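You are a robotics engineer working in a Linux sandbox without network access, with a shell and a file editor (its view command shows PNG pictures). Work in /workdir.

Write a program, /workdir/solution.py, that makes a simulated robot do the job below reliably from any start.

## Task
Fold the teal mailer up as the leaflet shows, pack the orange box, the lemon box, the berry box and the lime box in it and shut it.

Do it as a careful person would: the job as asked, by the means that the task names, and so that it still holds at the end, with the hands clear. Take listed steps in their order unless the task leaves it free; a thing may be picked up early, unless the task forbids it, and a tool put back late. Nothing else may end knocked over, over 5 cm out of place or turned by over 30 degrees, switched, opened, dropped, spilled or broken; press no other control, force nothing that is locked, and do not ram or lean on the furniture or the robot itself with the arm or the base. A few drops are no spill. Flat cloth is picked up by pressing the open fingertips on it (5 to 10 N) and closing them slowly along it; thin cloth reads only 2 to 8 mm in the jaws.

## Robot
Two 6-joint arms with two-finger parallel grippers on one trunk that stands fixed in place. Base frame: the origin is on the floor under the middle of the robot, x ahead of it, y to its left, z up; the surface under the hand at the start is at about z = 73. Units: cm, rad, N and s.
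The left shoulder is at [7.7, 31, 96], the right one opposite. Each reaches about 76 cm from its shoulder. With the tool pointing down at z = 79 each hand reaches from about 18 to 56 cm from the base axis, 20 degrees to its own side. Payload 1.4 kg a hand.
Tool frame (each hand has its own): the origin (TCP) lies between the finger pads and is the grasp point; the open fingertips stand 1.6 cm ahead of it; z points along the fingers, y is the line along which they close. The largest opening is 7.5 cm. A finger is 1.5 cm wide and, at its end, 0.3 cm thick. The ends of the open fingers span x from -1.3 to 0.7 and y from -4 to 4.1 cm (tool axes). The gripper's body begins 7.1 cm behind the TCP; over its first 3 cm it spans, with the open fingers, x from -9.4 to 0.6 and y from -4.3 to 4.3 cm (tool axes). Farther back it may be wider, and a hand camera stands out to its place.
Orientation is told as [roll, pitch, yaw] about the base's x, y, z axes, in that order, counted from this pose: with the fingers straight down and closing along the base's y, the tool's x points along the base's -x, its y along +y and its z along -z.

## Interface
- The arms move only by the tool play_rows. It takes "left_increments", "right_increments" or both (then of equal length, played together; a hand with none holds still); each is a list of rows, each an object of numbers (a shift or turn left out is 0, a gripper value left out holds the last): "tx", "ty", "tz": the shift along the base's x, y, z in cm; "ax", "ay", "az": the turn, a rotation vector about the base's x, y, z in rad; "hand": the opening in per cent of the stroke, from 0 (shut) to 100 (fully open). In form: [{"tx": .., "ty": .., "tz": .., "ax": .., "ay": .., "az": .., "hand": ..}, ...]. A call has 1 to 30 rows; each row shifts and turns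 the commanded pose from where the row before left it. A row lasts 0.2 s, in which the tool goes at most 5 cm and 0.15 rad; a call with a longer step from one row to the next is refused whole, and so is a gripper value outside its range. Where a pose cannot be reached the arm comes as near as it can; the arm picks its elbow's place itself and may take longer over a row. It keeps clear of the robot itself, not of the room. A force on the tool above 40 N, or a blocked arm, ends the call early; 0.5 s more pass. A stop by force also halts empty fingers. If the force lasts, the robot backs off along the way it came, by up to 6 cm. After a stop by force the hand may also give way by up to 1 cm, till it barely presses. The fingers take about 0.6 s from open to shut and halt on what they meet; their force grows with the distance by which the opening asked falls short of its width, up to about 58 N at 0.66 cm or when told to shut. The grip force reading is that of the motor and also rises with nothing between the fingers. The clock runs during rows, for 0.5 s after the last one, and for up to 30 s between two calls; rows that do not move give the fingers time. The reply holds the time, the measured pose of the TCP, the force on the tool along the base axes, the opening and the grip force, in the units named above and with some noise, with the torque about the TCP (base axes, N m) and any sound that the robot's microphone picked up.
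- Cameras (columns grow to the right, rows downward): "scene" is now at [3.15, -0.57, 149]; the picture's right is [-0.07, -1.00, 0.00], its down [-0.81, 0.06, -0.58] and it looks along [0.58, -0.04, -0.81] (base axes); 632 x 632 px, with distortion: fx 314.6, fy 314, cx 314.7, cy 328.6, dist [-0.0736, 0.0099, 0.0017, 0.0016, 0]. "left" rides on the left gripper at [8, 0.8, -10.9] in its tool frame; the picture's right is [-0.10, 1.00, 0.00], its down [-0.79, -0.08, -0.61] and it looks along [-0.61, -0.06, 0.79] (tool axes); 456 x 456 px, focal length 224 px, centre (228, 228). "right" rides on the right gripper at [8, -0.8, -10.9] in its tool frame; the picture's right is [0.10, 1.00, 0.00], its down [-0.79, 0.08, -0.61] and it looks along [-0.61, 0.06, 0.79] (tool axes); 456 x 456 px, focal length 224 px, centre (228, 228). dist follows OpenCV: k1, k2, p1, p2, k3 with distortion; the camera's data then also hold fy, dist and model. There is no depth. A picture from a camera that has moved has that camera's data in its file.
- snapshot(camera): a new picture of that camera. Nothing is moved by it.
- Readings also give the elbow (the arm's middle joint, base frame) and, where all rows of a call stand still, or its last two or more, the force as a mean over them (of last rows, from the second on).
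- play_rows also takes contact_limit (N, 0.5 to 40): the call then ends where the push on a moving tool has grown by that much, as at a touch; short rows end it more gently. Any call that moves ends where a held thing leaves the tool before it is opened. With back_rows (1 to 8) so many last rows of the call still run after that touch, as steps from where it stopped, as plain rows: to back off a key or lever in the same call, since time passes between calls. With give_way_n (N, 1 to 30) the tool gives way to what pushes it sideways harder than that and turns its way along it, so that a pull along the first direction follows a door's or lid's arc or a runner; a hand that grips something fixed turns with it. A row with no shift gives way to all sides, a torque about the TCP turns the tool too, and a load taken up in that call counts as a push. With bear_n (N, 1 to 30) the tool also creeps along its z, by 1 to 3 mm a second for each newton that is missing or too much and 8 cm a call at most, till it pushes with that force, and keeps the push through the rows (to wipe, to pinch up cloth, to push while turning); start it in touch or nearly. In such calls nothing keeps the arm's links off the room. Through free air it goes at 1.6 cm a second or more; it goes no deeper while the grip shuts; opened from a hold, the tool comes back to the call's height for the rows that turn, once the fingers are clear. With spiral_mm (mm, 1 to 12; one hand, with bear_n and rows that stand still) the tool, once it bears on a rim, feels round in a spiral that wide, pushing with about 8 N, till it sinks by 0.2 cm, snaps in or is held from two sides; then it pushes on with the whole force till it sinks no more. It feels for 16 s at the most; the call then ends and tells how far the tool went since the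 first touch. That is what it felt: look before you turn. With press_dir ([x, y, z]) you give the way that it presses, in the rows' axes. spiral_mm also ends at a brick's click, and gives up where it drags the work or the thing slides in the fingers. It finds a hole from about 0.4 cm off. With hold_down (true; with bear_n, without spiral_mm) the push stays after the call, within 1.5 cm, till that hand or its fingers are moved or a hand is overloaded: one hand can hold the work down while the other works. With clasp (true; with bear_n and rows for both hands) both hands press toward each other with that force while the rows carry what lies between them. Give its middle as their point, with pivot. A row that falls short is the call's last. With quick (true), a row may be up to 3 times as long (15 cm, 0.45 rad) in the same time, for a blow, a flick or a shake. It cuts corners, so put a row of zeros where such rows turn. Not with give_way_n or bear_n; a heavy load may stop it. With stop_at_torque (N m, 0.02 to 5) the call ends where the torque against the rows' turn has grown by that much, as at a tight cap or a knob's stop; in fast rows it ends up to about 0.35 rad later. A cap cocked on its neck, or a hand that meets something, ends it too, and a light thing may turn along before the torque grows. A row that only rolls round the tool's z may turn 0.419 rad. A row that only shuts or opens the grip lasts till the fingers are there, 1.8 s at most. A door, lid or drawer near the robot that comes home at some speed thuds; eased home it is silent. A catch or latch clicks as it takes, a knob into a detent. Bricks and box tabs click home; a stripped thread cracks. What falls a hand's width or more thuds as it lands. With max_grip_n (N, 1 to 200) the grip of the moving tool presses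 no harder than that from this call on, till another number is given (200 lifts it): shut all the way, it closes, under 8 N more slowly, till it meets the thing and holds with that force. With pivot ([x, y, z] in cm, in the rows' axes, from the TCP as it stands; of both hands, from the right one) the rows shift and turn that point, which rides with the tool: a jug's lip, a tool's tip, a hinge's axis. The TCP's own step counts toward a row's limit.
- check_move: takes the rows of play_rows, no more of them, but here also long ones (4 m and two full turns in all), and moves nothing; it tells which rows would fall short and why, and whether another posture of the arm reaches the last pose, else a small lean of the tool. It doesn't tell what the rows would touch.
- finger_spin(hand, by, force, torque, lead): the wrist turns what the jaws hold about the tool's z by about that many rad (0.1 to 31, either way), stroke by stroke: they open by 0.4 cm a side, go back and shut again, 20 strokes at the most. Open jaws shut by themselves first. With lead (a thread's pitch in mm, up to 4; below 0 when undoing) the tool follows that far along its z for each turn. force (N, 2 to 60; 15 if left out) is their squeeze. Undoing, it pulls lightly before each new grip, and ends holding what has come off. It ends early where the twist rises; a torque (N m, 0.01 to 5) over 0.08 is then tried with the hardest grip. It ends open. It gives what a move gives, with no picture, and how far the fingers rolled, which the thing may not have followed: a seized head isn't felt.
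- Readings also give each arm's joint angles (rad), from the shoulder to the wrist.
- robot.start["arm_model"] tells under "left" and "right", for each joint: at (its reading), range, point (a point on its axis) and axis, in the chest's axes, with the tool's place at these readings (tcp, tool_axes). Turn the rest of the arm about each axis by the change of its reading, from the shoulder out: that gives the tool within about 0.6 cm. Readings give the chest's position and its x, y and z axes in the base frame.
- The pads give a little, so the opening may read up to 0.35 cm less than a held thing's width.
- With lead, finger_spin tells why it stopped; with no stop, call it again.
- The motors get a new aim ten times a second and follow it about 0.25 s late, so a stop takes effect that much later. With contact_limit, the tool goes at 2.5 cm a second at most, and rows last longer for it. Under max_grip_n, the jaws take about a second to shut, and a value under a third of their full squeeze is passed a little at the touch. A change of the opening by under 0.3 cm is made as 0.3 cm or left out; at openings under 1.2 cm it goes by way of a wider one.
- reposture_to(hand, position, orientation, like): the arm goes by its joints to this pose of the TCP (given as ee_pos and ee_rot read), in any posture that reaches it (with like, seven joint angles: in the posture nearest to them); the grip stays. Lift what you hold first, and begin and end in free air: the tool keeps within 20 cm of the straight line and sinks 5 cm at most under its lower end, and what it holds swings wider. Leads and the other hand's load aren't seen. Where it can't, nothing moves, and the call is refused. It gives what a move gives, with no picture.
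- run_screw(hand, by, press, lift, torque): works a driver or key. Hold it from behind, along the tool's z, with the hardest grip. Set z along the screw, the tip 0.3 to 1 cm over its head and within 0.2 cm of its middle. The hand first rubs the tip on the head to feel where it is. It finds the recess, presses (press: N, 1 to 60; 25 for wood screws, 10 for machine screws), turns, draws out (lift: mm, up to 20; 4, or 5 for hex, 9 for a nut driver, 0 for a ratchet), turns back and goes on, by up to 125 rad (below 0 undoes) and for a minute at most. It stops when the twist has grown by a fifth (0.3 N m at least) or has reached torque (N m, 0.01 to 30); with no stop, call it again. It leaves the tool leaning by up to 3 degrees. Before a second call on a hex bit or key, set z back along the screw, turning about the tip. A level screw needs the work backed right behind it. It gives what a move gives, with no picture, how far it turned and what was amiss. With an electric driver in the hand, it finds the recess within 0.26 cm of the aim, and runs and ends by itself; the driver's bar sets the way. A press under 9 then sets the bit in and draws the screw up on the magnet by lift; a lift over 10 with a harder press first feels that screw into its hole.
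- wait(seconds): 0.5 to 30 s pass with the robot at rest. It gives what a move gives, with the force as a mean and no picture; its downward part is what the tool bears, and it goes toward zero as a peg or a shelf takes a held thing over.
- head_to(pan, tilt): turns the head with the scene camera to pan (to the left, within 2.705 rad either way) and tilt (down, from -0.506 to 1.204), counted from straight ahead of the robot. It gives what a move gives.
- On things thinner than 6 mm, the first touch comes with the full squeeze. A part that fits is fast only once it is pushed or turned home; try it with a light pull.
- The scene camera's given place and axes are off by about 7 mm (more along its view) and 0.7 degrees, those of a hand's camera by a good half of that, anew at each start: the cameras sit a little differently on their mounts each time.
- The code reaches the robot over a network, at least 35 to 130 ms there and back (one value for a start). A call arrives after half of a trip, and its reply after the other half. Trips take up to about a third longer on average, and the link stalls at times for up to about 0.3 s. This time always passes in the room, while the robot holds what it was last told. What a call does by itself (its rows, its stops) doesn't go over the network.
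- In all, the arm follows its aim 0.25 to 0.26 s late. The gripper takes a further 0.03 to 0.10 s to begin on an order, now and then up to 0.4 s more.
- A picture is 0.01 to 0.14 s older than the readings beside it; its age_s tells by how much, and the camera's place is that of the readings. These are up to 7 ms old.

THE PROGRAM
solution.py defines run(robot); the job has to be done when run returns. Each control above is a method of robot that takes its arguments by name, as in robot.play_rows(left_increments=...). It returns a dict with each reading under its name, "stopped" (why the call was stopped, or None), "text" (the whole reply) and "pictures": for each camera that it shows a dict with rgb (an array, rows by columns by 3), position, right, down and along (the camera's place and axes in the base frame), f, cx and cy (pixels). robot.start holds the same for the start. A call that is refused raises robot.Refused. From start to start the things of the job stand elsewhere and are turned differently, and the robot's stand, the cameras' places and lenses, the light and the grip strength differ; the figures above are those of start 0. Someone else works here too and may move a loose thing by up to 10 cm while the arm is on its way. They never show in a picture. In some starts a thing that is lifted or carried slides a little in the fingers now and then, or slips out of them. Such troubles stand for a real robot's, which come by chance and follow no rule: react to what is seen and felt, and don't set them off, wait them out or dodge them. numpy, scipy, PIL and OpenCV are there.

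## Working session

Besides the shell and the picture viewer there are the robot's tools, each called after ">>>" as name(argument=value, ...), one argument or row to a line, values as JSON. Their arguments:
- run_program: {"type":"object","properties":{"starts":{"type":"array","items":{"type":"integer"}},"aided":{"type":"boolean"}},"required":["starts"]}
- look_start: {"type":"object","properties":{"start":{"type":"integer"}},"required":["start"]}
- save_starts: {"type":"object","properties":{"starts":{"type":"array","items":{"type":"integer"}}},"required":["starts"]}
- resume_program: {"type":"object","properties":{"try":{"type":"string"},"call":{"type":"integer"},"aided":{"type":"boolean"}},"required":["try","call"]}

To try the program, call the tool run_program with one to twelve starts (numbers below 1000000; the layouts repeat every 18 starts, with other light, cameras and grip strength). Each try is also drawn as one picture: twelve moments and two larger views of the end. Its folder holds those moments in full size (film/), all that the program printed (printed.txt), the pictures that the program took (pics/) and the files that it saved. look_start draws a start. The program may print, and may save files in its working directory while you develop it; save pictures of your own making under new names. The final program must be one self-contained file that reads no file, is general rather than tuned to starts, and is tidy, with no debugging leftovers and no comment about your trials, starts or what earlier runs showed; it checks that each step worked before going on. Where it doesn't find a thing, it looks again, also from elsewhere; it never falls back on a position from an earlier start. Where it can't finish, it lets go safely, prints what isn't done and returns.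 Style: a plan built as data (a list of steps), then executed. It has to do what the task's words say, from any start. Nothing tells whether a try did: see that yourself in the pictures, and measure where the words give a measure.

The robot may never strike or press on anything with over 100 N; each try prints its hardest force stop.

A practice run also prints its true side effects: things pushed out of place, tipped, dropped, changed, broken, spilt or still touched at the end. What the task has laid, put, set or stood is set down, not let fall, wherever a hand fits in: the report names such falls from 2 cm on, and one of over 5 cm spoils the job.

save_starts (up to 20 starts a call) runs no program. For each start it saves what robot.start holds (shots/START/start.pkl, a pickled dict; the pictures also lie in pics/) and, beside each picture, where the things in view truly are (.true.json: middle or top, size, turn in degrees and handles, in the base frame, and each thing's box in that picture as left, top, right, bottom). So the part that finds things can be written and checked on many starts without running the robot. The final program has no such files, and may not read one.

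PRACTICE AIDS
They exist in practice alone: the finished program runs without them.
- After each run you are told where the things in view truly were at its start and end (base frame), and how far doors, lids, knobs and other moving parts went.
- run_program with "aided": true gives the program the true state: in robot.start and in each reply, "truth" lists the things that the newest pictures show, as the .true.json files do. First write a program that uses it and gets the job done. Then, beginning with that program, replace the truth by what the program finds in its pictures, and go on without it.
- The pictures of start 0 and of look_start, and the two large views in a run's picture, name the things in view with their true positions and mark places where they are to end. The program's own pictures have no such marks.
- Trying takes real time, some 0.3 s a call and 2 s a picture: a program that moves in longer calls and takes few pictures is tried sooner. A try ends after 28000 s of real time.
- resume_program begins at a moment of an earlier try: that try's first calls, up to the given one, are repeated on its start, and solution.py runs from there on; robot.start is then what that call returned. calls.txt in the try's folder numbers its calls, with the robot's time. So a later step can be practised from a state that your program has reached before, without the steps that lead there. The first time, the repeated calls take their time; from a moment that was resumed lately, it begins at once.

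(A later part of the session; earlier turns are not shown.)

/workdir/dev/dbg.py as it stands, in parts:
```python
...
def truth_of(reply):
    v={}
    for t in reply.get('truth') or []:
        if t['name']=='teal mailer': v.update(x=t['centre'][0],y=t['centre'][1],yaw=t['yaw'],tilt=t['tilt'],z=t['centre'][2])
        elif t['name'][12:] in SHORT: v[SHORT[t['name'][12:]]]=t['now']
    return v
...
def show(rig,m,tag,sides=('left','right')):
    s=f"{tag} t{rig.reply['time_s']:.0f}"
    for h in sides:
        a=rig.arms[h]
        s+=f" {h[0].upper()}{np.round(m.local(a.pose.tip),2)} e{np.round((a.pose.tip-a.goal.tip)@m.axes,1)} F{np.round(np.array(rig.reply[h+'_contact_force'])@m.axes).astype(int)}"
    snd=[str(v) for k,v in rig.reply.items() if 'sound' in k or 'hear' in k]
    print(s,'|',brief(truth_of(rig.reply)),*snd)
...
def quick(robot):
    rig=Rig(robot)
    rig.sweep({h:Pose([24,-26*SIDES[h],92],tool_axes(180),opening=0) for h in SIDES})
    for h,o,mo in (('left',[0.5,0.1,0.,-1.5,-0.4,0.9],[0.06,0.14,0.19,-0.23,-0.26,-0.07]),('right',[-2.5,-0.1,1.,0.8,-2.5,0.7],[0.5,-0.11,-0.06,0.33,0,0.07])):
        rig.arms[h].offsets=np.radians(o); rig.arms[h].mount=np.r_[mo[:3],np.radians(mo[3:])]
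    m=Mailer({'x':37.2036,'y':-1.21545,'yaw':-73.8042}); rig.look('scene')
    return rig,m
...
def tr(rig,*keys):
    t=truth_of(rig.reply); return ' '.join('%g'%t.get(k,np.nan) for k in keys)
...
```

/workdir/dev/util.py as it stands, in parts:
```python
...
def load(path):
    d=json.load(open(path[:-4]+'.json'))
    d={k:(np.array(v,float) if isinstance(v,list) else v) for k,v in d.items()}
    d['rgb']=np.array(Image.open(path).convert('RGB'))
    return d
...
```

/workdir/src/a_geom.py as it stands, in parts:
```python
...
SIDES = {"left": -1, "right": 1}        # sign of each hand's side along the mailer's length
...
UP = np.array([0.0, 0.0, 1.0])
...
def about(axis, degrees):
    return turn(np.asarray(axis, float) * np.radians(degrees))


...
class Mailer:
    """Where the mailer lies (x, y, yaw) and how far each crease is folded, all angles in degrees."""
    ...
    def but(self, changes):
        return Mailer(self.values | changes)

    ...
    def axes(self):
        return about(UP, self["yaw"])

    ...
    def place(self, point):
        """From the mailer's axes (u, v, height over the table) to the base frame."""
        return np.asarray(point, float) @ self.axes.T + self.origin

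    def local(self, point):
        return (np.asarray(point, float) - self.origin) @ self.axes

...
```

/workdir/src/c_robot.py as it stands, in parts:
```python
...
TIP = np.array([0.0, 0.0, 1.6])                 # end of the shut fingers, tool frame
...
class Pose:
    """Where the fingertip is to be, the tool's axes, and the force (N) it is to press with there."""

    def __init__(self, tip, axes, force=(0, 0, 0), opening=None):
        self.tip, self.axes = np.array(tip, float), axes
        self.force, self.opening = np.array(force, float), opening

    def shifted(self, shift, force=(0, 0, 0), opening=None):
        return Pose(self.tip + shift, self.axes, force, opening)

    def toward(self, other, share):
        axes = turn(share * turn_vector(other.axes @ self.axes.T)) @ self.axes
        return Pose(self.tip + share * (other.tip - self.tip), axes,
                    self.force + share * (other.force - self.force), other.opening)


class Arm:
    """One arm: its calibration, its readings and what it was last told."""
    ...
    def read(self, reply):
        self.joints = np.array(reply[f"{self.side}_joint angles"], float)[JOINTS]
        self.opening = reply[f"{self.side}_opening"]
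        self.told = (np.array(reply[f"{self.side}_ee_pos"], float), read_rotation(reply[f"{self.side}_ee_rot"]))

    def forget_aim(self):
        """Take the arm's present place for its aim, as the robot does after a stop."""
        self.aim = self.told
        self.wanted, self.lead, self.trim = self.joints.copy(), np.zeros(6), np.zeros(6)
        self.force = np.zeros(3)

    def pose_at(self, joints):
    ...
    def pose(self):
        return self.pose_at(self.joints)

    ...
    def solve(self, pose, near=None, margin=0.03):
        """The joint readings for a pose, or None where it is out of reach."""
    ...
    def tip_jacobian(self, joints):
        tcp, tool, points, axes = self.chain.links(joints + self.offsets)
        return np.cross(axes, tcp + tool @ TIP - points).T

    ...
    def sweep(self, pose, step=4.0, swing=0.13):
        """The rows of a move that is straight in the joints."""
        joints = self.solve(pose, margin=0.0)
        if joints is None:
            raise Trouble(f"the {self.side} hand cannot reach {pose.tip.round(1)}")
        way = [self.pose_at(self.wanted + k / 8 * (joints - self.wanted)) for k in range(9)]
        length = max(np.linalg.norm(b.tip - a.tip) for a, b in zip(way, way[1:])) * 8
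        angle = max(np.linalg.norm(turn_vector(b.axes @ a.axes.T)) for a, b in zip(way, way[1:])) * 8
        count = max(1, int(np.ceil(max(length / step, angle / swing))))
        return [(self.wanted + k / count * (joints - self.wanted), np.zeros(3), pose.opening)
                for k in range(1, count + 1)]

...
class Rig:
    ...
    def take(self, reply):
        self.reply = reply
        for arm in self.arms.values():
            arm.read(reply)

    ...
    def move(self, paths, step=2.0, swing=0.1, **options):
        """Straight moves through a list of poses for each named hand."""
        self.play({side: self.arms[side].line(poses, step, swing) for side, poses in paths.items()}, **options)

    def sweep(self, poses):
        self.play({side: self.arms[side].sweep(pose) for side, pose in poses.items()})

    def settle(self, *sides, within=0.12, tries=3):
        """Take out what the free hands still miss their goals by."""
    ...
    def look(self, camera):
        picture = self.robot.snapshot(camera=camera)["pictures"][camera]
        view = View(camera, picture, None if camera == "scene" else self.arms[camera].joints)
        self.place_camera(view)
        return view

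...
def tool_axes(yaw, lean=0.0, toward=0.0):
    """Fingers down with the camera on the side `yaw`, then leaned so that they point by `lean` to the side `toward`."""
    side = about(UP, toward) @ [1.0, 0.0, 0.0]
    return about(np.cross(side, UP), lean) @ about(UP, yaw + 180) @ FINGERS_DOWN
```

```bash
cd /workdir && cat src/b_vision.py src/d_cal.py dev/dbg.py dev/mk.sh dev/e5.py; ls runs
```

```text
# ---------------------------------------------------------------- pictures

class View:
    """A picture, with its camera's place and the colour measures that the searches use."""

    def __init__(self, camera, picture, joints=None):
        self.camera, self.joints, self.rgb = camera, joints, picture["rgb"]
        self.position = np.array(picture["position"], float)
        axes = np.array([picture["right"], picture["down"], picture["along"]], float).T
        self.axes = Rotation.from_matrix(axes).as_matrix()
        self.told = (self.position, self.axes)
        self.focal = np.array([picture["f"], picture.get("fy", picture["f"])], float)
        self.centre = np.array([picture["cx"], picture["cy"]], float)
        self.dist = np.array(picture.get("dist", np.zeros(5)), float)
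        self.smooth = cv2.GaussianBlur(self.rgb.astype(np.float32), (0, 0), 0.7)
        red, green, blue = np.moveaxis(self.smooth + 4, 2, 0)
        self.cyan = np.minimum(np.log(green / red), np.log(blue / red))
        self.yellow = np.minimum(np.log(green / blue), np.log(red / blue))
        self.contrast = blue - red

    def project(self, points):
        local = (np.asarray(points, float) - self.position) @ self.axes
        depth = np.maximum(local[..., 2], 1e-3)
        x, y = np.clip(local[..., 0] / depth, -1.5, 1.5), np.clip(local[..., 1] / depth, -1.5, 1.5)
        k1, k2, p1, p2, k3 = self.dist
        r2 = x * x + y * y
        gain = 1 + r2 * (k1 + r2 * (k2 + r2 * k3))
        bent = np.stack([x * gain + 2 * p1 * x * y + p2 * (r2 + 2 * x * x),
                         y * gain + p1 * (r2 + 2 * y * y) + 2 * p2 * x * y], -1)
        return bent * self.focal + self.centre

    def sample(self, image, pixels, outside=0.0):
        return map_coordinates(image, [pixels[..., 1], pixels[..., 0]], order=1, cval=outside)

    def from_above(self, image, xs, ys, z):
        """The image as it would look on the level plane z, rows along xs and columns along ys."""
        grid = np.stack(np.broadcast_arrays(xs[:, None], ys[None, :], z), -1)
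        pixels = self.project(grid).astype(np.float32)
        return cv2.remap(image, pixels[..., 0], pixels[..., 1], cv2.INTER_LINEAR)


TEAL, WOOD = 0.33, 0.28         # least cyan of the mailer, least yellow of the table


def find_blank(view):
    """The flat blank's rough place in a scene picture, and the share of it that shows as teal."""
    cell, reach = 0.5, 26
    xs, ys = np.arange(-10, 95, cell), np.arange(-60, 60, cell)
    teal = view.from_above((view.cyan > TEAL).astype(np.float32), xs, ys, TABLE_Z)
    wood = view.from_above((view.yellow > WOOD).astype(np.float32), xs, ys, TABLE_Z)
    size = int(2 * reach / cell) + 1
    best = (-np.inf, None)
    for yaw in range(-180, 180, 4):
        shape = np.zeros((size, size), np.uint8)
        for outline in Mailer({"x": reach, "y": reach, "yaw": yaw}).outlines().values():
            cv2.fillPoly(shape, [np.round(outline[:, 1::-1] / cell).astype(np.int32)], 1)
        rim = cv2.dilate(shape, np.ones((9, 9))) - shape
        score = (cv2.matchTemplate(teal - wood, shape.astype(np.float32), cv2.TM_CCORR)
                 - cv2.matchTemplate(teal, rim.astype(np.float32), cv2.TM_CCORR)) / shape.sum()
        i, j = np.unravel_index(score.argmax(), score.shape)
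        if score[i, j] > best[0]:
            best = (score[i, j], Mailer({"x": xs[i] + reach, "y": ys[j] + reach, "yaw": float(yaw)}))
    return best[1], best[0]


def _edge_points(spacing=0.45):
    """For each panel, points along its outline and the outward direction there."""
    result = {}
    for name, (_, _, _, outline) in PANELS.items():
        points, outward = [], []
        for a, b in zip(outline, np.roll(outline, -1, 0)):
            length = np.linalg.norm(b - a)
            if length > 0.9:
                for t in np.linspace(0.35 / length, 1 - 0.35 / length, int(length / spacing)):
                    points.append(a + t * (b - a))
                    outward.append(np.cross(b - a, UP) / length)
        result[name] = (np.array(points), np.array(outward))
    return result


EDGES = _edge_points()


class Edges:
    """Points of the mailer's outline, each matched to a place in one picture."""

    def __init__(self, view, mailer, reach):
        self.view = view
        frames = mailer.frames()
        cover = np.zeros(view.cyan.shape, np.uint8)
        for outline in mailer.outlines().values():
            if ((outline - view.position) @ view.axes[:, 2]).min() > 1:
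                cv2.fillPoly(cover, [np.round(view.project(outline) * 16).astype(np.int32)], 1, shift=4)
        self.matches = {}
        steps = np.arange(-reach - 2.5, reach + 2.6, 0.5)
        for name, (flat, outward) in EDGES.items():
            rot, shift = frames[name]
            points = flat @ rot.T + shift
            pixels = view.project(points)
            along = view.project(points + 0.05 * np.cross(UP, outward) @ rot.T) - pixels
            normal = unit(along[:, ::-1] * [1, -1] + 1e-9)
            normal *= np.sign(((view.project(points + 0.05 * outward @ rot.T) - pixels) * normal).sum(1))[:, None]
            face = np.sign(((view.project(points + 0.05 * rot[:, 2]) - pixels) * normal).sum(1))
            flat = flat + face[:, None] * UP * CARD / 2
            pixels = view.project(flat @ rot.T + shift)
            free = sum(view.sample(cover, pixels + k * normal, 1) for k in (2.5, 4.0)) == 0
            line = pixels[:, None] + steps[:, None] * normal[:, None]
            cyan, yellow, contrast = (view.sample(image, line) for image in (view.cyan, view.yellow, view.contrast))
            drop = contrast[:, 4:-6] - contrast[:, 6:-4]
            peak = (drop >= contrast[:, 3:-7] - contrast[:, 5:-5]) & (drop > contrast[:, 5:-5] - contrast[:, 7:-3])
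            found = peak & (cyan[:, :-10] > TEAL) & (yellow[:, 10:] > WOOD) & (drop > 0.2 * (contrast[:, :-10] - contrast[:, 10:]))
            pick = np.where(found, np.abs(steps[5:-5]), np.inf).argmin(1)
            keep = free & found.any(1) & ((points - view.position) @ view.axes[:, 2] > 3)
            if keep.any():
                window = np.take_along_axis(contrast, pick[:, None] + np.arange(1, 10), 1)
                weight = np.maximum(-np.diff(window, axis=1), 0) ** 2 + 1e-9
                offset = steps[pick + 5] + weight @ np.arange(-1.75, 1.8, 0.5) / weight.sum(1)
                self.matches[name] = (flat[keep], (pixels + offset[:, None] * normal)[keep], normal[keep])

    def misses(self, frames):
        """Distances (px) of the matched places from the outline."""
        if not self.matches:
            return np.zeros(0)
        points = np.vstack([flat @ frames[name][0].T + frames[name][1] for name, (flat, _, _) in self.matches.items()])
        pixels, normals = (np.vstack([match[k] for match in self.matches.values()]) for k in (1, 2))
        return ((self.view.project(points) - pixels) * normals).sum(1)


def soften(misses, scale):
    """Residuals whose squares sum to a Cauchy loss."""
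    return np.sign(misses) * np.sqrt(np.log1p((misses / scale) ** 2))


def fit_outline(views, unpack, spreads, reaches, extra=lambda x: []):
    """Fit parameters (about zero, with these spreads) to the mailer's outline in the pictures.

    unpack(x) places the views' cameras and returns the mailer. Gives x and each view's misses.
    """
    x = np.zeros(len(spreads))
    for reach in reaches:
        mailer = unpack(x)
        edges = [Edges(view, mailer, reach) for view in views]
        scale = max(0.6, reach / 5)

        def residuals(x):
            frames = unpack(x).frames()
            return np.concatenate([0.6 * soften(e.misses(frames), scale) for e in edges] + [x / spreads, extra(x)])

        x = least_squares(residuals, x, x_scale=spreads, max_nfev=6).x
    frames = unpack(x).frames()
    return x, [e.misses(frames) for e in edges]


def calibrate(rig, views, mailer):
    """Fit the blank's place, the joints' offsets and the cameras' errors to pictures of the flat blank."""
    arms = list(rig.arms.values())
    before = np.concatenate([np.r_[arm.offsets, arm.mount] for arm in arms] + [rig.scene_error])
    per_arm = np.r_[[0.025] * 6, [0.3] * 3, [0.006] * 3]
    spreads = np.r_[per_arm, per_arm, [0.7] * 3, [0.012] * 3]

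    def unpack(x):
        values = before + x[3:]
        for k, arm in enumerate(arms):
            arm.offsets, arm.mount = values[12 * k:12 * k + 6], values[12 * k + 6:12 * k + 12]
        rig.scene_error = values[24:]
        for view in views:
            rig.place_camera(view)
        return mailer.but({"x": mailer["x"] + x[0], "y": mailer["y"] + x[1], "yaw": mailer["yaw"] + x[2]})

    x, misses = fit_outline(views, unpack, np.r_[3.0, 3.0, 5.0, spreads], [24, 14, 8, 4, 2.5, 2])
    return unpack(x), misses


import pickle, time
LOG=[]
SHORT={'front wall':'front','back wall':'back','lid':'lid','tuck flap':'tuck'}
for _s in SIDES:
    SHORT.update({f'{_s} front ear':f'{_s} front ear',f'{_s} back ear':f'{_s} back ear',f'{_s} outer wall':f'{_s} outer',f'{_s} wall top':f'{_s} rim',f'{_s} inner wall':f'{_s} inner',f'{_s} lid wing':f'{_s} wing'})
def truth_of(reply):
    v={}
    for t in reply.get('truth') or []:
        if t['name']=='teal mailer': v.update(x=t['centre'][0],y=t['centre'][1],yaw=t['yaw'],tilt=t['tilt'],z=t['centre'][2])
        elif t['name'][12:] in SHORT: v[SHORT[t['name'][12:]]]=t['now']
    return v
def brief(v):
    ab=lambda k:''.join(w[0] for w in k.split()) if ' ' in k else k
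    return ' '.join(f'{ab(k)}={x:g}' for k,x in v.items() if abs(x)>=1)
def show(rig,m,tag,sides=('left','right')):
    s=f"{tag} t{rig.reply['time_s']:.0f}"
    for h in sides:
        a=rig.arms[h]
        s+=f" {h[0].upper()}{np.round(m.local(a.pose.tip),2)} e{np.round((a.pose.tip-a.goal.tip)@m.axes,1)} F{np.round(np.array(rig.reply[h+'_contact_force'])@m.axes).astype(int)}"
    snd=[str(v) for k,v in rig.reply.items() if 'sound' in k or 'hear' in k]
    print(s,'|',brief(truth_of(rig.reply)),*snd)
def keep(rig,m,name='state.pkl'):
    pickle.dump(dict(arms={h:{k:v for k,v in a.__dict__.items() if k!='chain'} for h,a in rig.arms.items()},chains={h:a.chain.__dict__ for h,a in rig.arms.items()},scene=rig.scene_error,m=m.values),open(name,'wb'))
def setup(robot):
    rig=Rig(robot)
    def home(h): return Pose([24,-26*SIDES[h],92],tool_axes(180),opening=0)
    rig.sweep({h:home(h) for h in SIDES})
    sv=rig.look('scene'); m,sc=find_blank(sv); views=[sv]
    for h,s in SIDES.items():
        for u,v,z,yaw,lean,tw in ((0,0,17,180,0,0),(5*s,12,12,180,10,0),(3*s,2,10,180+s*80,0,0),(10*s,0,12,180+s*140,10,90*s),(6*s,-3,11,180-s*30,25,90*s)):
            p=Pose(m.place([u,v,z]),tool_axes(yaw,lean,tw))
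            if rig.arms[h].solve(p) is None: print('skip',h,u,v); continue
            rig.sweep({h:p}); views.append(rig.look(h))
        rig.sweep({h:home(h)})
    t0=time.time(); m,mi=calibrate(rig,views,m)
    print('cal',time.time()-t0,[(len(k),round(float(np.median(abs(k))),2)) for k in mi],brief(m.values)[:60],'truth',brief(truth_of(rig.reply)))
    for h,a in rig.arms.items(): print(h,np.degrees(a.offsets).round(1),a.mount[:3].round(2),np.degrees(a.mount[3:]).round(2))
    return rig,m
def mp(m,p,yaw,lean=0,toward=0,f=(0,0,0),op=None):
    return Pose(m.place(p),m.axes@tool_axes(yaw,lean,toward),m.axes@np.array(f,float),op)
def quick(robot):
    rig=Rig(robot)
    rig.sweep({h:Pose([24,-26*SIDES[h],92],tool_axes(180),opening=0) for h in SIDES})
    for h,o,mo in (('left',[0.5,0.1,0.,-1.5,-0.4,0.9],[0.06,0.14,0.19,-0.23,-0.26,-0.07]),('right',[-2.5,-0.1,1.,0.8,-2.5,0.7],[0.5,-0.11,-0.06,0.33,0,0.07])):
        rig.arms[h].offsets=np.radians(o); rig.arms[h].mount=np.r_[mo[:3],np.radians(mo[3:])]
    m=Mailer({'x':37.2036,'y':-1.21545,'yaw':-73.8042}); rig.look('scene')
    return rig,m
def fp(m,p,yaw,lean,toward,out,f=(0,0,0),op=7.5):
    "pose that puts the inner corner of the finger on the side `out` at p"
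    P=mp(m,p,yaw,lean,toward,f,op); y=P.axes[:,1]*np.sign(P.axes[:,1]@m.axes@np.array(out,float))
    P.tip=P.tip-y*op/2
    return P
def tr(rig,*keys):
    t=truth_of(rig.reply); return ' '.join('%g'%t.get(k,np.nan) for k in keys)
def corner(rig,m,h,out,op=7.5):
    P=rig.arms[h].pose; y=P.axes[:,1]*np.sign(P.axes[:,1]@m.axes@np.array(out,float))
    return np.round(m.local(P.tip+y*op/2),2)
#!/bin/sh
cd /workdir && cat src/a_geom.py src/b_vision.py src/c_robot.py src/d_cal.py dev/dbg.py "$@" > solution.py && echo 'print("\n"*0)' >/dev/null
def run(robot):
    rig,m=quick(robot); t0=truth_of(rig.take(robot.wait(seconds=0.5)) or rig.reply); m0=m
    def now():
        t=truth_of(rig.reply); return m0.but({k:m0[k]+t[k]-t0[k] for k in('x','y','yaw')})
    H=lambda z,f=0:mp(m,[-4.5,0,z],180,0,0,f=(0,0,-f),op=7.5)
    rig.sweep({'left':H(8)})
    rig.move({'left':[H(1)]}); rig.move({'left':[H(0,1)]},step=0.5); rig.move({'left':[H(0.1,10),H(0.1,20)]}); show(rig,m,'hold',['left'])
    o=(0,-1,0); first=True
    for name,yaw,lean,op,F,pre in (('flank',0,0,0,3,1),('flank',0,0,0,7,1),('flank',0,15,0,5,1),('pad',0,3,7.5,7,1),('pad',0,3,7.5,2,1),('xcorner',50,0,0,5,1),('flank',0,30,0,5,1),('xface',75,0,0,5,1)):
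        m=now()
        R=lambda v,z,f=(0,0,0):fp(m,[6.5,v,z],yaw,lean,90,o,f,op)
        def mv(tag,*P,**k):
            rig.move({'right':list(P)},**k); c=corner(rig,now(),'right',o,op); print(tag,'%.2f %.2f'%(c[1],c[2]),tr(rig,'front'),end='; ')
        print('\n',name,lean,F,end=': ')
        if first: rig.sweep({'right':R(-11,8)}); first=False
        try:
            rig.move({'right':[R(-11.5,4),R(-11.5,1)]})
            mv('down',R(-11.2,0,(0,0,-pre)),step=0.5)
            mv('push',R(-10,0,(0,1.5,-pre)),R(-10,0,(0,F,-pre)),R(-10,0,(0,F,-pre)),step=0.3)
            def arc(a,r=5.1):
                c,s=np.cos(np.radians(a)),np.sin(np.radians(a))
                return R(-4.89-r*c,r*s,(0,F*c,-F*s))
            for a in (3,6,10,15,22,30,40):
                mv('',arc(a),step=0.5)
                if corner(rig,now(),'right',o,op)[1]>-4.89-5.1*np.cos(np.radians(a))+1.0: break
            P=rig.arms['right'].pose
            mv('rel',P.shifted([0,0,0]),P.shifted(m.axes@[0,-2,5]))
            if truth_of(rig.reply)['front']>5:
                rig.look('scene')
                rig.move({'right':[mp(m,[6.5,-6,6],0,op=0),mp(m,[6.5,-6.5,1],0),mp(m,[6.5,-8,0.1],0,f=(0,0,-3))]},step=1); rig.move({'right':[mp(m,[6.5,-8,4],0)]}); print('flat',tr(rig,'front'),end='')
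        except Trouble as e: print(e)
    print(tr(rig,'x','y','yaw'))
    rig.look('scene')
002_start0
003_start9
004_start0
005_start0
006_start0
007_start0
008_start0
```

View /workdir/start0/pics/000_scene.png

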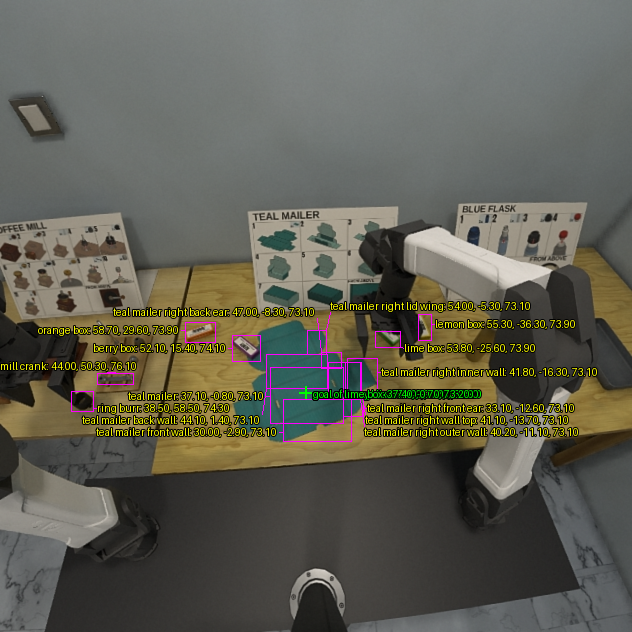

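```bash
cd /workdir && ls -R start0 runs/008_start0 | head -60; cat runs/008_start0/printed.txt; cat runs/008_start0/calls.txt | cut -c1-300; cat start0/pics/000_scene.true.json | head -c 5000
```

```text
runs/008_start0:
calls.txt
film
film.png
pics
printed.txt
solution.py

runs/008_start0/film:
00_0s.png
01_0s.png
02_2s.png
03_2s.png
04_2s.png
05_7s.png
06_7s.png
07_13s.png
08_13s.png
09_13s.png
10_13s.png
11_13s.png

runs/008_start0/pics:
000_left.json
000_left.png
000_right.json
000_right.png
000_scene.json
000_scene.png
002_scene.json
002_scene.png

start0:
pics

start0/pics:
000_left.json
000_left.png
000_right.json
000_right.png
000_scene.json
000_scene.png
hold t9 L[-4.59 -0.34 -0.1 ] e[-0.1 -0.3 -0.2] F[-3  0 24] | x=37.1 yaw=-73 z=73.1

 flank 0 3: Traceback (most recent call last):
  File "<frozen runpy>", line 203, in _run_module_as_main
  File "<frozen runpy>", line 88, in _run_code
  File "solution.py", line 615, in run
    if first: rig.sweep({'right':R(-11,8)}); first=False
              ~~~~~~~~~^^^^^^^^^^^^^^^^^^^^
  File "solution.py", line 483, in sweep
    self.play({side: self.arms[side].sweep(pose) for side, pose in poses.items()})
    ~~~~~~~~~^^^^^^^^^^^^^^^^^^^^^^^^^^^^^^^^^^^^^^^^^^^^^^^^^^^^^^^^^^^^^^^^^^^^^
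  File "solution.py", line 476, in play
    raise Trouble(f"a move was cut short: {reply['stopped'] or 'out of reach'}")
<run_path>.Trouble: a move was cut short: out of reach
1 1.9 s play_rows
2 2.0 s snapshot
3 3.2 s wait
4 5.8 s play_rows
5 7.3 s play_rows
6 8.3 s play_rows
7 9.3 s play_rows
8 12.6 s play_rowscat: start0/pics/000_scene.true.json: No such file or directory
```

```bash
cd /workdir && python - <<'E'
import re
s=open('dev/dbg.py').read()
s+='''
def ax(yaw,pitch=0,lean=0,toward=90):
    side=about(UP,toward)@[1.,0,0]
    return about(np.cross(side,UP),lean)@tool_axes(yaw,pitch,yaw+180)
def gp(m,p,A,f=(0,0,0),op=None,at=(0,0,0)):
    "tool point `at` (from the tip) at p"
    R=m.axes@A
    return Pose(m.place(p)-R@np.array(at,float),R,m.axes@np.array(f,float),op)
def why(rig):
    t=rig.reply['text']; i=t.find('out of reach'); return t[max(0,i-200):i+200] if i>=0 else str(rig.reply['stopped'])
'''
open('dev/dbg.py','w').write(s)
E
cat > dev/e5.py <<'E'
def run(robot):
    rig,m=quick(robot); t0=truth_of(rig.take(robot.wait(seconds=0.5)) or rig.reply); m0=m
    def now():
        t=truth_of(rig.reply); return m0.but({k:m0[k]+t[k]-t0[k] for k in('x','y','yaw')})
    H=lambda z,f=0:gp(m,[-4,0,z],ax(180,30),f=(0,0,-f),op=7.5,at=(0.55,0,0))
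    rig.sweep({'left':H(8)})
    rig.move({'left':[H(1)]}); rig.move({'left':[H(0,1)]},step=0.5); rig.move({'left':[H(0.1,10),H(0.1,20)]}); show(rig,m,'hold',['left'])
    first=True
    for name,yaw,pitch,lean,op,F,pre in (('flank',0,0,0,0,7,1),('flank',0,0,15,0,7,1),('flank',0,25,15,0,7,1),('pad',0,0,3,7.5,7,1),('pad',0,25,3,7.5,7,1),('pad',0,25,15,7.5,7,1),('flank',0,25,30,0,7,1),('flank',0,25,0,0,7,1)):
        m=now(); A=ax(yaw,pitch,lean); at=np.array([0.55 if pitch else 0,-np.sign(A[1,1])*op/2,0])
        R=lambda v,z,f=(0,0,0):gp(m,[5,v,z],A,f,op,at)
        def cor():
            P=rig.arms['right'].pose; return now().local(P.tip+P.axes@at)
        def mv(tag,*P,**k):
            rig.move({'right':list(P)},**k); c=cor(); print(tag,'%.2f %.2f'%(c[1],c[2]),tr(rig,'front'),end='; ')
        print('\n',name,pitch,lean,F,end=': ')
        try:
            if first: rig.sweep({'right':R(-11,8)}); first=False
            rig.move({'right':[R(-11.5,4),R(-11.5,1)]})
            mv('down',R(-11.2,0,(0,0,-pre)),step=0.5)
            mv('push',R(-10,0,(0,1.5,-pre)),R(-10,0,(0,F,-pre)),R(-10,0,(0,F,-pre)),step=0.3)
            def arc(a,r=5.1):
                c,s=np.cos(np.radians(a)),np.sin(np.radians(a))
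                return R(-4.89-r*c,r*s,(0,F*c,-F*s))
            for a in (3,6,10,15,22,30,40):
                mv('',arc(a),step=0.5)
                if cor()[1]>-4.89-5.1*np.cos(np.radians(a))+1.0: break
            P=rig.arms['right'].pose
            mv('rel',P.shifted([0,0,0]),P.shifted(m.axes@[0,-2,5]))
            if truth_of(rig.reply)['front']>5:
                rig.look('scene')
                B=ax(0,25)
                rig.move({'right':[gp(m,[5,-6,6],B,op=0),gp(m,[5,-6.5,1],B),gp(m,[5,-8,0.1],B,f=(0,0,-3))]},step=1); rig.move({'right':[gp(m,[5,-8,4],B)]}); print('flat',tr(rig,'front'),end='')
        except Trouble as e: print(e,why(rig))
    print(tr(rig,'x','y','yaw'))
    rig.look('scene')
E
sh dev/mk.sh dev/e5.py
```

```text
(no output)
```

>>> run_program(
  starts=[0],
  aided=true,
)

```text
start 0: the program ran to its end; ended at 63 s after 45 calls; force stops 1, the hardest at 41 N; side effects: sampler front is still touched; picture: runs/009_start0/film.png
truly, at the start (base frame, cm): teal mailer middle [37.1, -0.8, 73.1], turned -73.0 degrees; orange box middle [58.7, 29.6, 73.9], turned -70.0 degrees; teal mailer inside top [37.4, -0.7, 73.2], turned -73.0 degrees; lemon box middle [55.3, -36.3, 73.9], turned -177.0 degrees; berry box middle [52.1, 15.4, 74.1], turned 45.0 degrees; lime box middle [53.8, -25.6, 73.9], turned -147.0 degrees; teal mailer right front ear middle [33.1, -12.6, 73.1], turned to -0.0 degrees (shut 90.0, open 0.0); teal mailer right inner wall middle [41.8, -16.3, 73.1], turned to -0.0 degrees (shut 90.0, open 0.0); teal mailer right wall top middle [41.1, -13.7, 73.1], turned to -0.0 degrees (shut 90.0, open 0.0); teal mailer right outer wall middle [40.2, -11.1, 73.1], turned to -0.0 degrees (shut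 90.0, open 0.0); teal mailer right back ear middle [47.0, -8.3, 73.1], turned to 0.0 degrees (shut 90.0, open 0.0); teal mailer front wall middle [30.0, -2.9, 73.1], turned to -0.0 degrees (shut 90.0, open 0.0); teal mailer back wall middle [44.1, 1.4, 73.1], turned to -0.0 degrees (shut 90.0, open 0.0); mill crank middle [44.0, 50.3, 76.1], turned -90.0 degrees; teal mailer right lid wing middle [54.0, -5.3, 73.1], turned to 0.0 degrees (shut 90.0, open 0.0); ring burr middle [38.5, 58.5, 74.3], turned -120.0 degrees
truly, at the end (base frame, cm): teal mailer middle [39.5, -0.3, 73.1], turned -67.0 degrees; orange box middle [58.7, 29.6, 73.9], turned -70.0 degrees; teal mailer inside top [39.9, -0.1, 73.2], turned -67.0 degrees; lemon box middle [55.3, -36.3, 73.9], turned -177.0 degrees; berry box middle [52.9, 17.0, 74.1], turned 44.0 degrees; teal mailer left outer wall middle [35.3, 9.7, 73.1], turned to 0.1 degrees (shut 90.0, open 0.0); teal mailer left front ear middle [28.9, 6.3, 73.1], turned to 0.1 degrees (shut 90.0, open 0.0); teal mailer front wall middle [32.7, -3.1, 73.1], turned to -0.0 degrees (shut 90.0, open 0.0); teal mailer left wall top middle [34.2, 12.2, 73.1], turned to -0.0 degrees (shut 90.0, open 0.0); teal mailer left back ear middle [42.2, 11.9, 73.1], turned to 0.1 degrees (shut 90.0, open 0.0); teal mailer back wall middle [46.3, 2.6, 73.1], turned to 0.0 degrees (shut 90.0, open 0.0); teal mailer right front ear middle [36.8, -12.4, 73.1], turned to 0.0 degrees (shut 90.0, open 0.0); teal mailer left inner wall middle [33.2, 14.6, 73.1], turned to -0.0 degrees (shut 90.0, open 0.0); teal mailer right outer wall middle [43.7, -10.2, 73.1], turned to 0.0 degrees (shut 90.0, open 0.0); teal mailer left lid wing middle [49.6, 14.0, 73.1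], turned to -0.0 degrees (shut 90.0, open 0.0); teal mailer lid middle [53.0, 5.4, 73.1], turned to -0.0 degrees (shut 90.0, open 0.0)
truly, parts that move: teal mailer right front ear turns from 90 (shut) to 0 (open) degrees: -0 at the start, -0 to -0 on the way, 0 at the end; teal mailer right inner wall turns from 90 (shut) to 0 (open) degrees: -0 at the start, -0 to -0 on the way, -0 at the end; teal mailer right wall top turns from 90 (shut) to 0 (open) degrees: -0 at the start, -0 to -0 on the way, -0 at the end; teal mailer right outer wall turns from 90 (shut) to 0 (open) degrees: -0 at the start, -0 to 0.4 on the way, 0 at the end; teal mailer right back ear turns from 90 (shut) to 0 (open) degrees: 0 at the start, 0 to 0 on the way, 0 at the end; teal mailer front wall turns from 90 (shut) to 0 (open) degrees: -0 at the start, -0 to 0.5 on the way, -0 at the end; teal mailer back wall turns from 90 (shut) to 0 (open) degrees: -0 at the start, -0 to 0.1 on the way, 0 at the end; teal mailer right lid wing turns from 90 (shut) to 0 (open) degrees: 0 at the start, 0 to 0 on the way, 0 at the end
hold t10 L[-4.28 -0.53 -0.09] e[-0.8 -0.5 -0.5] F[-2 -2 26] | x=37.1 yaw=-73 z=73.1

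 flank 0 0 7: down -11.75 -0.04 0; a move was cut short: out of reach right_wrist_torque: [0.01, 0.04, 0.05]
right_opening: 0.0
right_gripper_force: 44.0
right_joint angles: [0.927, 0.585, 0.0, 2.096, 0.461, 1.618, -0.981]
right_elbow: [15.91, -16.82, 118.0]
right hand out of reach, approached as far as the arm can: row 1 (row 1: the arm would meet the other arm; short by 0.4 cm and 0.0 rad)
right joints allow a turn about the tool's z of: [0.0, -1.047]
chest positi

 flank 0 15 7: down -10.77 0.06 0; push -10.21 0.08 0;  -9.84 0.19 0.5;  -9.84 0.19 0.5;  -9.85 0.21 0.5;  -9.87 0.22 0.5;  -7.43 1.53 0.5; rel -8.61 5.78 0.5; 
 flank 25 15 7: down -10.91 -0.01 0.5; push -10.51 0.02 0.5;  -7.53 1.13 0; rel -8.67 5.47 0.1; 
 pad 0 3 7: a move was cut short: out of reach right_wrist_torque: [3.12, -1.48, 0.89]
right_opening: 7.33
right_gripper_force: 0.1
right_joint angles: [0.866, 0.422, 0.0, 2.019, 0.602, 1.653, -1.058]
right_elbow: [14.31, -20.2, 120.1]
right hand out of reach, approached as far as the arm can: row 8 (row 8: the arm would meet the other arm; short by 1.5 cm and 0.0 rad)
right joints allow a turn about the tool's z of: [3.316, -0.873]
chest posi

 pad 25 3 7: a move was cut short: stopped in row 2 (right hand): the force on the tool passed its limit at 41 N (the readings are from after the stop) (hand on the other arm); the commanded pose is now the measured one stopped in row 2 (right hand): the force on the tool passed its limit at 41 N (the readings are from after the stop) (hand on the other arm); the commanded pose is now the measured one

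 pad 25 15 7: down -9.74 0.65 0.1; push -4.44 1.55 0.1;  -3.90 2.11 0.1; rel -5.33 6.37 0.1; 
 flank 25 30 7: a move was cut short: out of reach 
right_wrist_torque: [0.0, 0.03, 0.01]
right_opening: 0.0
right_gripper_force: 44.7
right_joint angles: [0.836, 0.272, 0.0, 2.772, -0.585, 1.44, -1.166]
right_elbow: [12.09, -23.2, 121.38]
right hand out of reach, approached as far as the arm can: row 7 (row 7: the arm would meet the robot's body; short by 0.9 cm and 0.0 rad)
right joints allow a turn about the tool's z of: [1.396, -0.524]
chest p

 flank 25 0 7: down -12.02 -0.05 0.1; push -10.04 -0.02 -0;  -10.08 0.12 -0;  -10.01 0.22 -0;  -10.05 0.29 -0;  -9.96 0.61 -0;  -10.03 0.93 -0;  -10.21 1.35 -0;  -9.34 2.36 -0; rel -11.66 6.84 -0; 39.5 -0.3 -67
```

View /workdir/runs/009_start0/film.png

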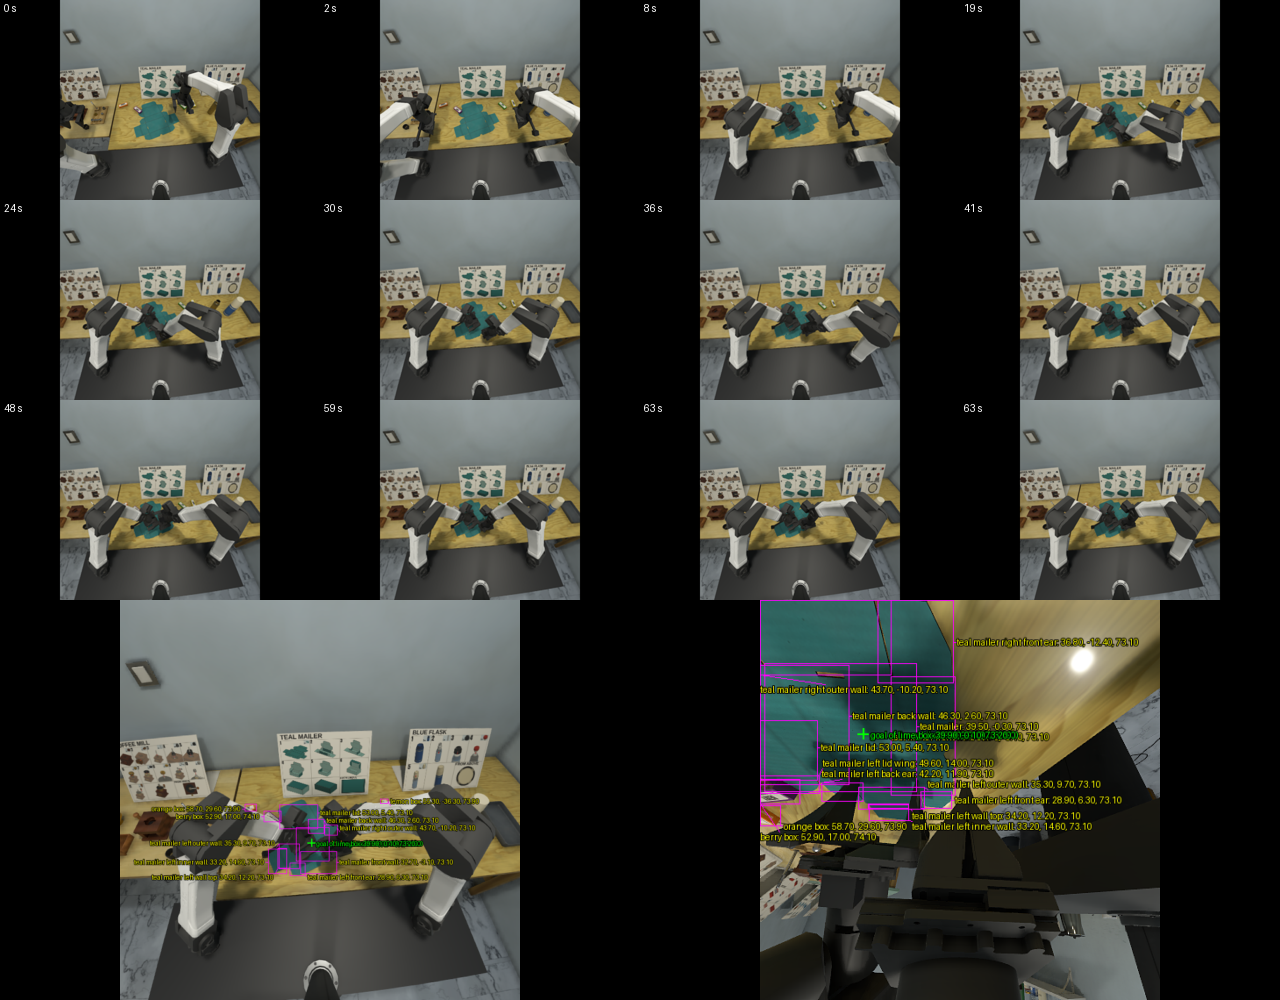

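```bash
cd /workdir && python - <<'E'
s=open('src/c_robot.py').read()
s=s.replace('''    """Where the fingertip is to be, the tool's axes, and the force (N) it is to press with there."""

    def __init__(self, tip, axes, force=(0, 0, 0), opening=None):
        self.tip, self.axes = np.array(tip, float), axes
        self.force, self.opening = np.array(force, float), opening
''','''    """Where the fingertip is to be, the tool's axes, and the force (N) and torque (N cm) it is to exert there."""

    def __init__(self, tip, axes, force=(0, 0, 0), opening=None):
        self.tip, self.axes = np.array(tip, float), axes
        self.force, self.opening = np.r_[force, np.zeros(6 - len(force))], opening
''')
s=s.replace("        self.force = np.zeros(3)\n","        self.force = np.zeros(6)\n")
s=s.replace("return np.cross(axes, tcp + tool @ TIP - points).T","return np.c_[np.cross(axes, tcp + tool @ TIP - points), axes].T")
s=s.replace("(joints - self.wanted), np.zeros(3), pose.opening)","(joints - self.wanted), np.zeros(6), pose.opening)")
open('src/c_robot.py','w').write(s)
s=open('dev/dbg.py').read()
s=s.replace("return Pose(m.place(p)-R@np.array(at,float),R,m.axes@np.array(f,float),op)","F=m.axes@np.array(f,float); r=R@np.array(at,float)\n    return Pose(m.place(p)-r,R,np.r_[F,np.cross(r,F)],op)")
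s=s.replace("t[max(0,i-200):i+200]","t[i:i+160].split('\\n')[0]")
open('dev/dbg.py','w').write(s)
E
cat > dev/e6.py <<'E'
def run(robot):
    rig,m=quick(robot); t0=truth_of(rig.take(robot.wait(seconds=0.5)) or rig.reply); m0=m
    def now():
        t=truth_of(rig.reply); return m0.but({k:m0[k]+t[k]-t0[k] for k in('x','y','yaw')})
    a=rig.arms['right']
    def st(tag):
        P=a.pose; y=P.axes[:,1]*np.sign(P.axes[:,1]@m.axes[:,1]); n=now()
        c1,c2=n.local(P.tip+y*a.opening/2),n.local(P.tip-y*a.opening/2)
        print(tag,'f1 %.2f %.2f f2 %.2f %.2f op %.2f g %.0f'%(c1[1],c1[2],c2[1],c2[2],a.opening,rig.reply['right_gripper_force']),np.round(np.array(rig.reply['right_contact_force'])@m.axes).astype(int),tr(rig,'front','x','z'))
    def R(v,z,roll,op,N,mid=False):
        A=ax(0,0,roll,-90)
        P=gp(m,[3,v,z],A,(0,0,-N),op,(0,np.sign(A[1,1])*op/2,0))
        if mid: P.force[3:]=0
        return P
    try:
        rig.sweep({'right':R(-3.4,5,-1.3,7.5,0)})
        rig.move({'right':[R(-3.4,1,-1.3,7.5,0)]}); rig.settle('right')
        rig.move({'right':[R(-3.4,0.1,-1.3,7.5,1,1),R(-3.4,0.1,-1.3,7.5,8,1),R(-3.4,0.1,-1.3,7.5,20,1)]},step=0.4); st('down')
        for op in (7,6.5,6.1):
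            rig.move({'right':[R(-3.4-(7.5-op)/2,0.1,-1.3,op,20,1)]},step=0.4); st('close')
        op=6.1; v=-4.1
        for roll in (0,2,4,7,10,15,20,30,40,50):
            if roll in (4,20,40): op-=0.3
            rig.move({'right':[R(v,0.1,roll,op,20)]},step=0.4,swing=0.04); st(roll)
        rig.look('scene'); rig.look('right')
        P=a.goal; rig.move({'right':[P.shifted(0,opening=7.5),P.shifted([0,0,5])]}); st('rel')
        rig.take(robot.wait(seconds=5)); st('wait')
    except Trouble as e: print(e,why(rig))
    rig.look('scene')
E
sh dev/mk.sh dev/e6.py
```

```text
(no output)
```

>>> run_program(
  starts=[0],
  aided=true,
)

```text
start 0: the program ran to its end; ended at 23 s after 19 calls; force stops 0; side effects: sampler is still touched; picture: runs/010_start0/film.png
truly, at the start (base frame, cm): teal mailer middle [37.1, -0.8, 73.1], turned -73.0 degrees; orange box middle [58.7, 29.6, 73.9], turned -70.0 degrees; teal mailer inside top [37.4, -0.7, 73.2], turned -73.0 degrees; lemon box middle [55.3, -36.3, 73.9], turned -177.0 degrees; berry box middle [52.1, 15.4, 74.1], turned 45.0 degrees; lime box middle [53.8, -25.6, 73.9], turned -147.0 degrees; teal mailer right front ear middle [33.1, -12.6, 73.1], turned to -0.0 degrees (shut 90.0, open 0.0); teal mailer right inner wall middle [41.8, -16.3, 73.1], turned to -0.0 degrees (shut 90.0, open 0.0); teal mailer right wall top middle [41.1, -13.7, 73.1], turned to -0.0 degrees (shut 90.0, open 0.0); teal mailer right outer wall middle [40.2, -11.1, 73.1], turned to -0.0 degrees (shut 90.0, open 0.0); teal mailer right back ear middle [47.0, -8.3, 73.1], turned to 0.0 degrees (shut 90.0, open 0.0); teal mailer front wall middle [30.0, -2.9, 73.1], turned to -0.0 degrees (shut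 90.0, open 0.0); teal mailer back wall middle [44.1, 1.4, 73.1], turned to -0.0 degrees (shut 90.0, open 0.0); mill crank middle [44.0, 50.3, 76.1], turned -90.0 degrees; teal mailer right lid wing middle [54.0, -5.3, 73.1], turned to 0.0 degrees (shut 90.0, open 0.0); ring burr middle [38.5, 58.5, 74.3], turned -120.0 degrees
truly, at the end (base frame, cm): teal mailer middle [36.9, -0.8, 73.1], turned -73.0 degrees; orange box middle [58.7, 29.6, 73.9], turned -70.0 degrees; teal mailer inside top [37.3, -0.7, 73.2], turned -73.0 degrees; lemon box middle [55.3, -36.3, 73.9], turned -177.0 degrees; berry box middle [52.1, 15.4, 74.0], turned 45.0 degrees; teal mailer front wall middle [29.8, -2.9, 73.1], turned to 0.2 degrees (shut 90.0, open 0.0); teal mailer right front ear middle [32.9, -12.6, 73.1], turned to 0.0 degrees (shut 90.0, open 0.0); teal mailer right outer wall middle [40.0, -11.1, 73.1], turned to 0.3 degrees (shut 90.0, open 0.0); teal mailer left front ear middle [27.0, 6.8, 73.1], turned to 0.0 degrees (shut 90.0, open 0.0); teal mailer back wall middle [44.0, 1.4, 73.1], turned to 0.0 degrees (shut 90.0, open 0.0); teal mailer right back ear middle [46.8, -8.4, 73.1], turned to 0.0 degrees (shut 90.0, open 0.0); teal mailer left outer wall middle [33.8, 9.5, 73.1], turned to 0.2 degrees (shut 90.0, open 0.0); teal mailer left wall top middle [33.0, 12.2, 73.1], turned to -0.0 degrees (shut 90.0, open 0.0); teal mailer left back ear middle [40.9, 11.0, 73.1], turned to 0.0 degrees (shut 90.0, open 0.0); teal mailer left inner wall middle [32.2, 14.7, 73.1], turned to -0.0 degrees (shut 90.0, open 0.0); teal mailer lid middle [50.9, 3.5, 73.1], turned to -0.1 degrees (shut 90.0, open 0.0)
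truly, parts that move: teal mailer right front ear turns from 90 (shut) to 0 (open) degrees: -0 at the start, -0 to -0 on the way, 0 at the end; teal mailer right inner wall turns from 90 (shut) to 0 (open) degrees: -0 at the start, -0 to -0 on the way, 0 at the end; teal mailer right wall top turns from 90 (shut) to 0 (open) degrees: -0 at the start, -0 to -0 on the way, 0 at the end; teal mailer right outer wall turns from 90 (shut) to 0 (open) degrees: -0 at the start, -0 to 0.3 on the way, 0.3 at the end; teal mailer right back ear turns from 90 (shut) to 0 (open) degrees: 0 at the start, 0 to 0 on the way, 0 at the end; teal mailer front wall turns from 90 (shut) to 0 (open) degrees: -0 at the start, -0 to 14.1 on the way, 0.2 at the end; teal mailer back wall turns from 90 (shut) to 0 (open) degrees: -0 at the start, -0 to 0.1 on the way, 0 at the end; teal mailer right lid wing turns from 90 (shut) to 0 (open) degrees: 0 at the start, 0 to 0 on the way, 0 at the end
down f1 -3.30 -0.03 f2 -10.78 -0.20 op 7.48 g 0 [ 0  2 25] -0 37.1 73.1
close f1 -3.42 -0.15 f2 -10.44 -0.26 op 7.02 g 3 [ 1  0 24] 0.5 36.8 73.1
close f1 -3.54 -0.08 f2 -10.23 -0.21 op 6.69 g 10 [ 0 -1 23] 0.1 36.8 73.1
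close f1 -3.88 -0.12 f2 -10.15 -0.24 op 6.27 g 11 [ 1 -3 24] 0.5 36.8 73.1
0 f1 -3.94 -0.16 f2 -10.21 -0.09 op 6.27 g 11 [ 0 -2 22] 2.3 36.8 73.1
2 f1 -3.87 -0.14 f2 -10.13 0.14 op 6.27 g 11 [-1 -2 21] 4.8 36.8 73.1
4 f1 -4.27 -0.12 f2 -10.12 0.39 op 5.87 g 6 [-1 -2 22] 7.1 36.9 73.1
7 f1 -4.22 -0.15 f2 -10.01 0.68 op 5.85 g 5 [ 0 -3 21] 10.8 36.9 73.1
10 f1 -4.19 -0.12 f2 -9.92 0.96 op 5.83 g 4 [-1 -3 21] 14.1 36.9 73.1
15 f1 -4.17 -0.14 f2 -9.68 1.43 op 5.72 g 0 [ 1 -1 21] 0.1 36.9 73.1
20 f1 -4.08 -0.13 f2 -9.10 1.75 op 5.35 g 0 [ 0 -4 22] 0.2 36.9 73.1
30 f1 -4.03 -0.12 f2 -8.63 2.55 op 5.32 g 0 [ 1 -2 21] 0.2 36.9 73.1
the right hand cannot reach [32.  -5.8 74.7] None
```

```bash
cd /workdir && cat > dev/off.py <<'E'
import pickle,sys
exec(''.join(open(f'/workdir/{f}').read() for f in ('src/a_geom.py','src/b_vision.py','src/c_robot.py','src/d_cal.py','dev/dbg.py')))
START=pickle.load(open('/workdir/shots/0/start.pkl','rb'))
ARMS={h:Arm(START,h) for h in SIDES}
E
cat > /tmp/r.py <<'E'
exec(open('/workdir/dev/off.py').read())
print(np.degrees(ARMS['right'].chain.limits).round(0).T)
a=ARMS['right']; print(a.chain.points.round(1),a.chain.axes.round(2),a.chain.tcp,a.chain.zero)
for x in (30,35,40,45):
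  m=Mailer({'x':x,'y':0,'yaw':-90})
  for yaw,pitch in ((0,0),(0,20),(0,40),(0,-20),(180,0),(180,-20),(180,-40)):
    ok=[r for r in range(-70,75,5) if a.solve(gp(m,[3,-3,0],ax(yaw,pitch,r,-90))) is not None]
    ok2=[r for r in range(-70,75,5) if a.solve(gp(m,[3,3,0],ax(yaw,pitch,r,-90))) is not None]
    print(x,yaw,pitch,ok[:1],ok[-1:],ok2[:1],ok2[-1:])
E
python /tmp/r.py
```

```text
[[-148.  -88.    2.  -88.    2. -118.]
 [ 173.  118.  175.   88.  178.  118.]]
[[  6.  -30.   91.9]
 [  7.9 -29.3  96. ]
 [ 16.4 -26.  120.8]
 [ 39.8 -17.1 118.2]
 [ 43.6 -15.7 110.8]
 [ 39.9 -17.1 107.3]] [[ 0.    0.    1.  ]
 [-0.36  0.93  0.  ]
 [-0.36  0.93  0.  ]
 [-0.36  0.93  0.  ]
 [-0.93 -0.36 -0.01]
 [ 0.    0.01 -1.  ]] [ 35.56 -16.96  94.17] [0.3632  0.35168 1.56015 1.22191 1.56399 0.36024]
30 0 0 [-70] [40] [-70] [30]
30 0 20 [-70] [55] [-65] [45]
30 0 40 [-40] [65] [-45] [55]
30 0 -20 [-70] [25] [-70] [15]
30 180 0 [45] [50] [40] [40]
30 180 -20 [45] [60] [30] [50]
30 180 -40 [50] [70] [-40] [65]
35 0 0 [-70] [35] [-70] [20]
35 0 20 [-65] [45] [-65] [35]
35 0 40 [-45] [60] [-50] [45]
35 0 -20 [-70] [15] [-70] [5]
35 180 0 [40] [40] [30] [30]
35 180 -20 [35] [55] [-55] [40]
35 180 -40 [-40] [65] [-50] [50]
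40 0 0 [-70] [25] [-70] [10]
40 0 20 [-65] [35] [-70] [25]
40 0 40 [-50] [50] [-55] [35]
40 0 -20 [-70] [5] [-70] [-5]
40 180 0 [30] [30] [-70] [20]
40 180 -20 [-55] [45] [-60] [30]
40 180 -40 [-45] [55] [-55] [45]
45 0 0 [-70] [15] [-70] [0]
45 0 20 [-70] [25] [-70] [10]
45 0 40 [-55] [40] [-65] [25]
45 0 -20 [-70] [-5] [-70] [-20]
45 180 0 [-70] [25] [-70] [10]
45 180 -20 [-60] [35] [-65] [20]
45 180 -40 [-55] [40] [-65] [25]
```

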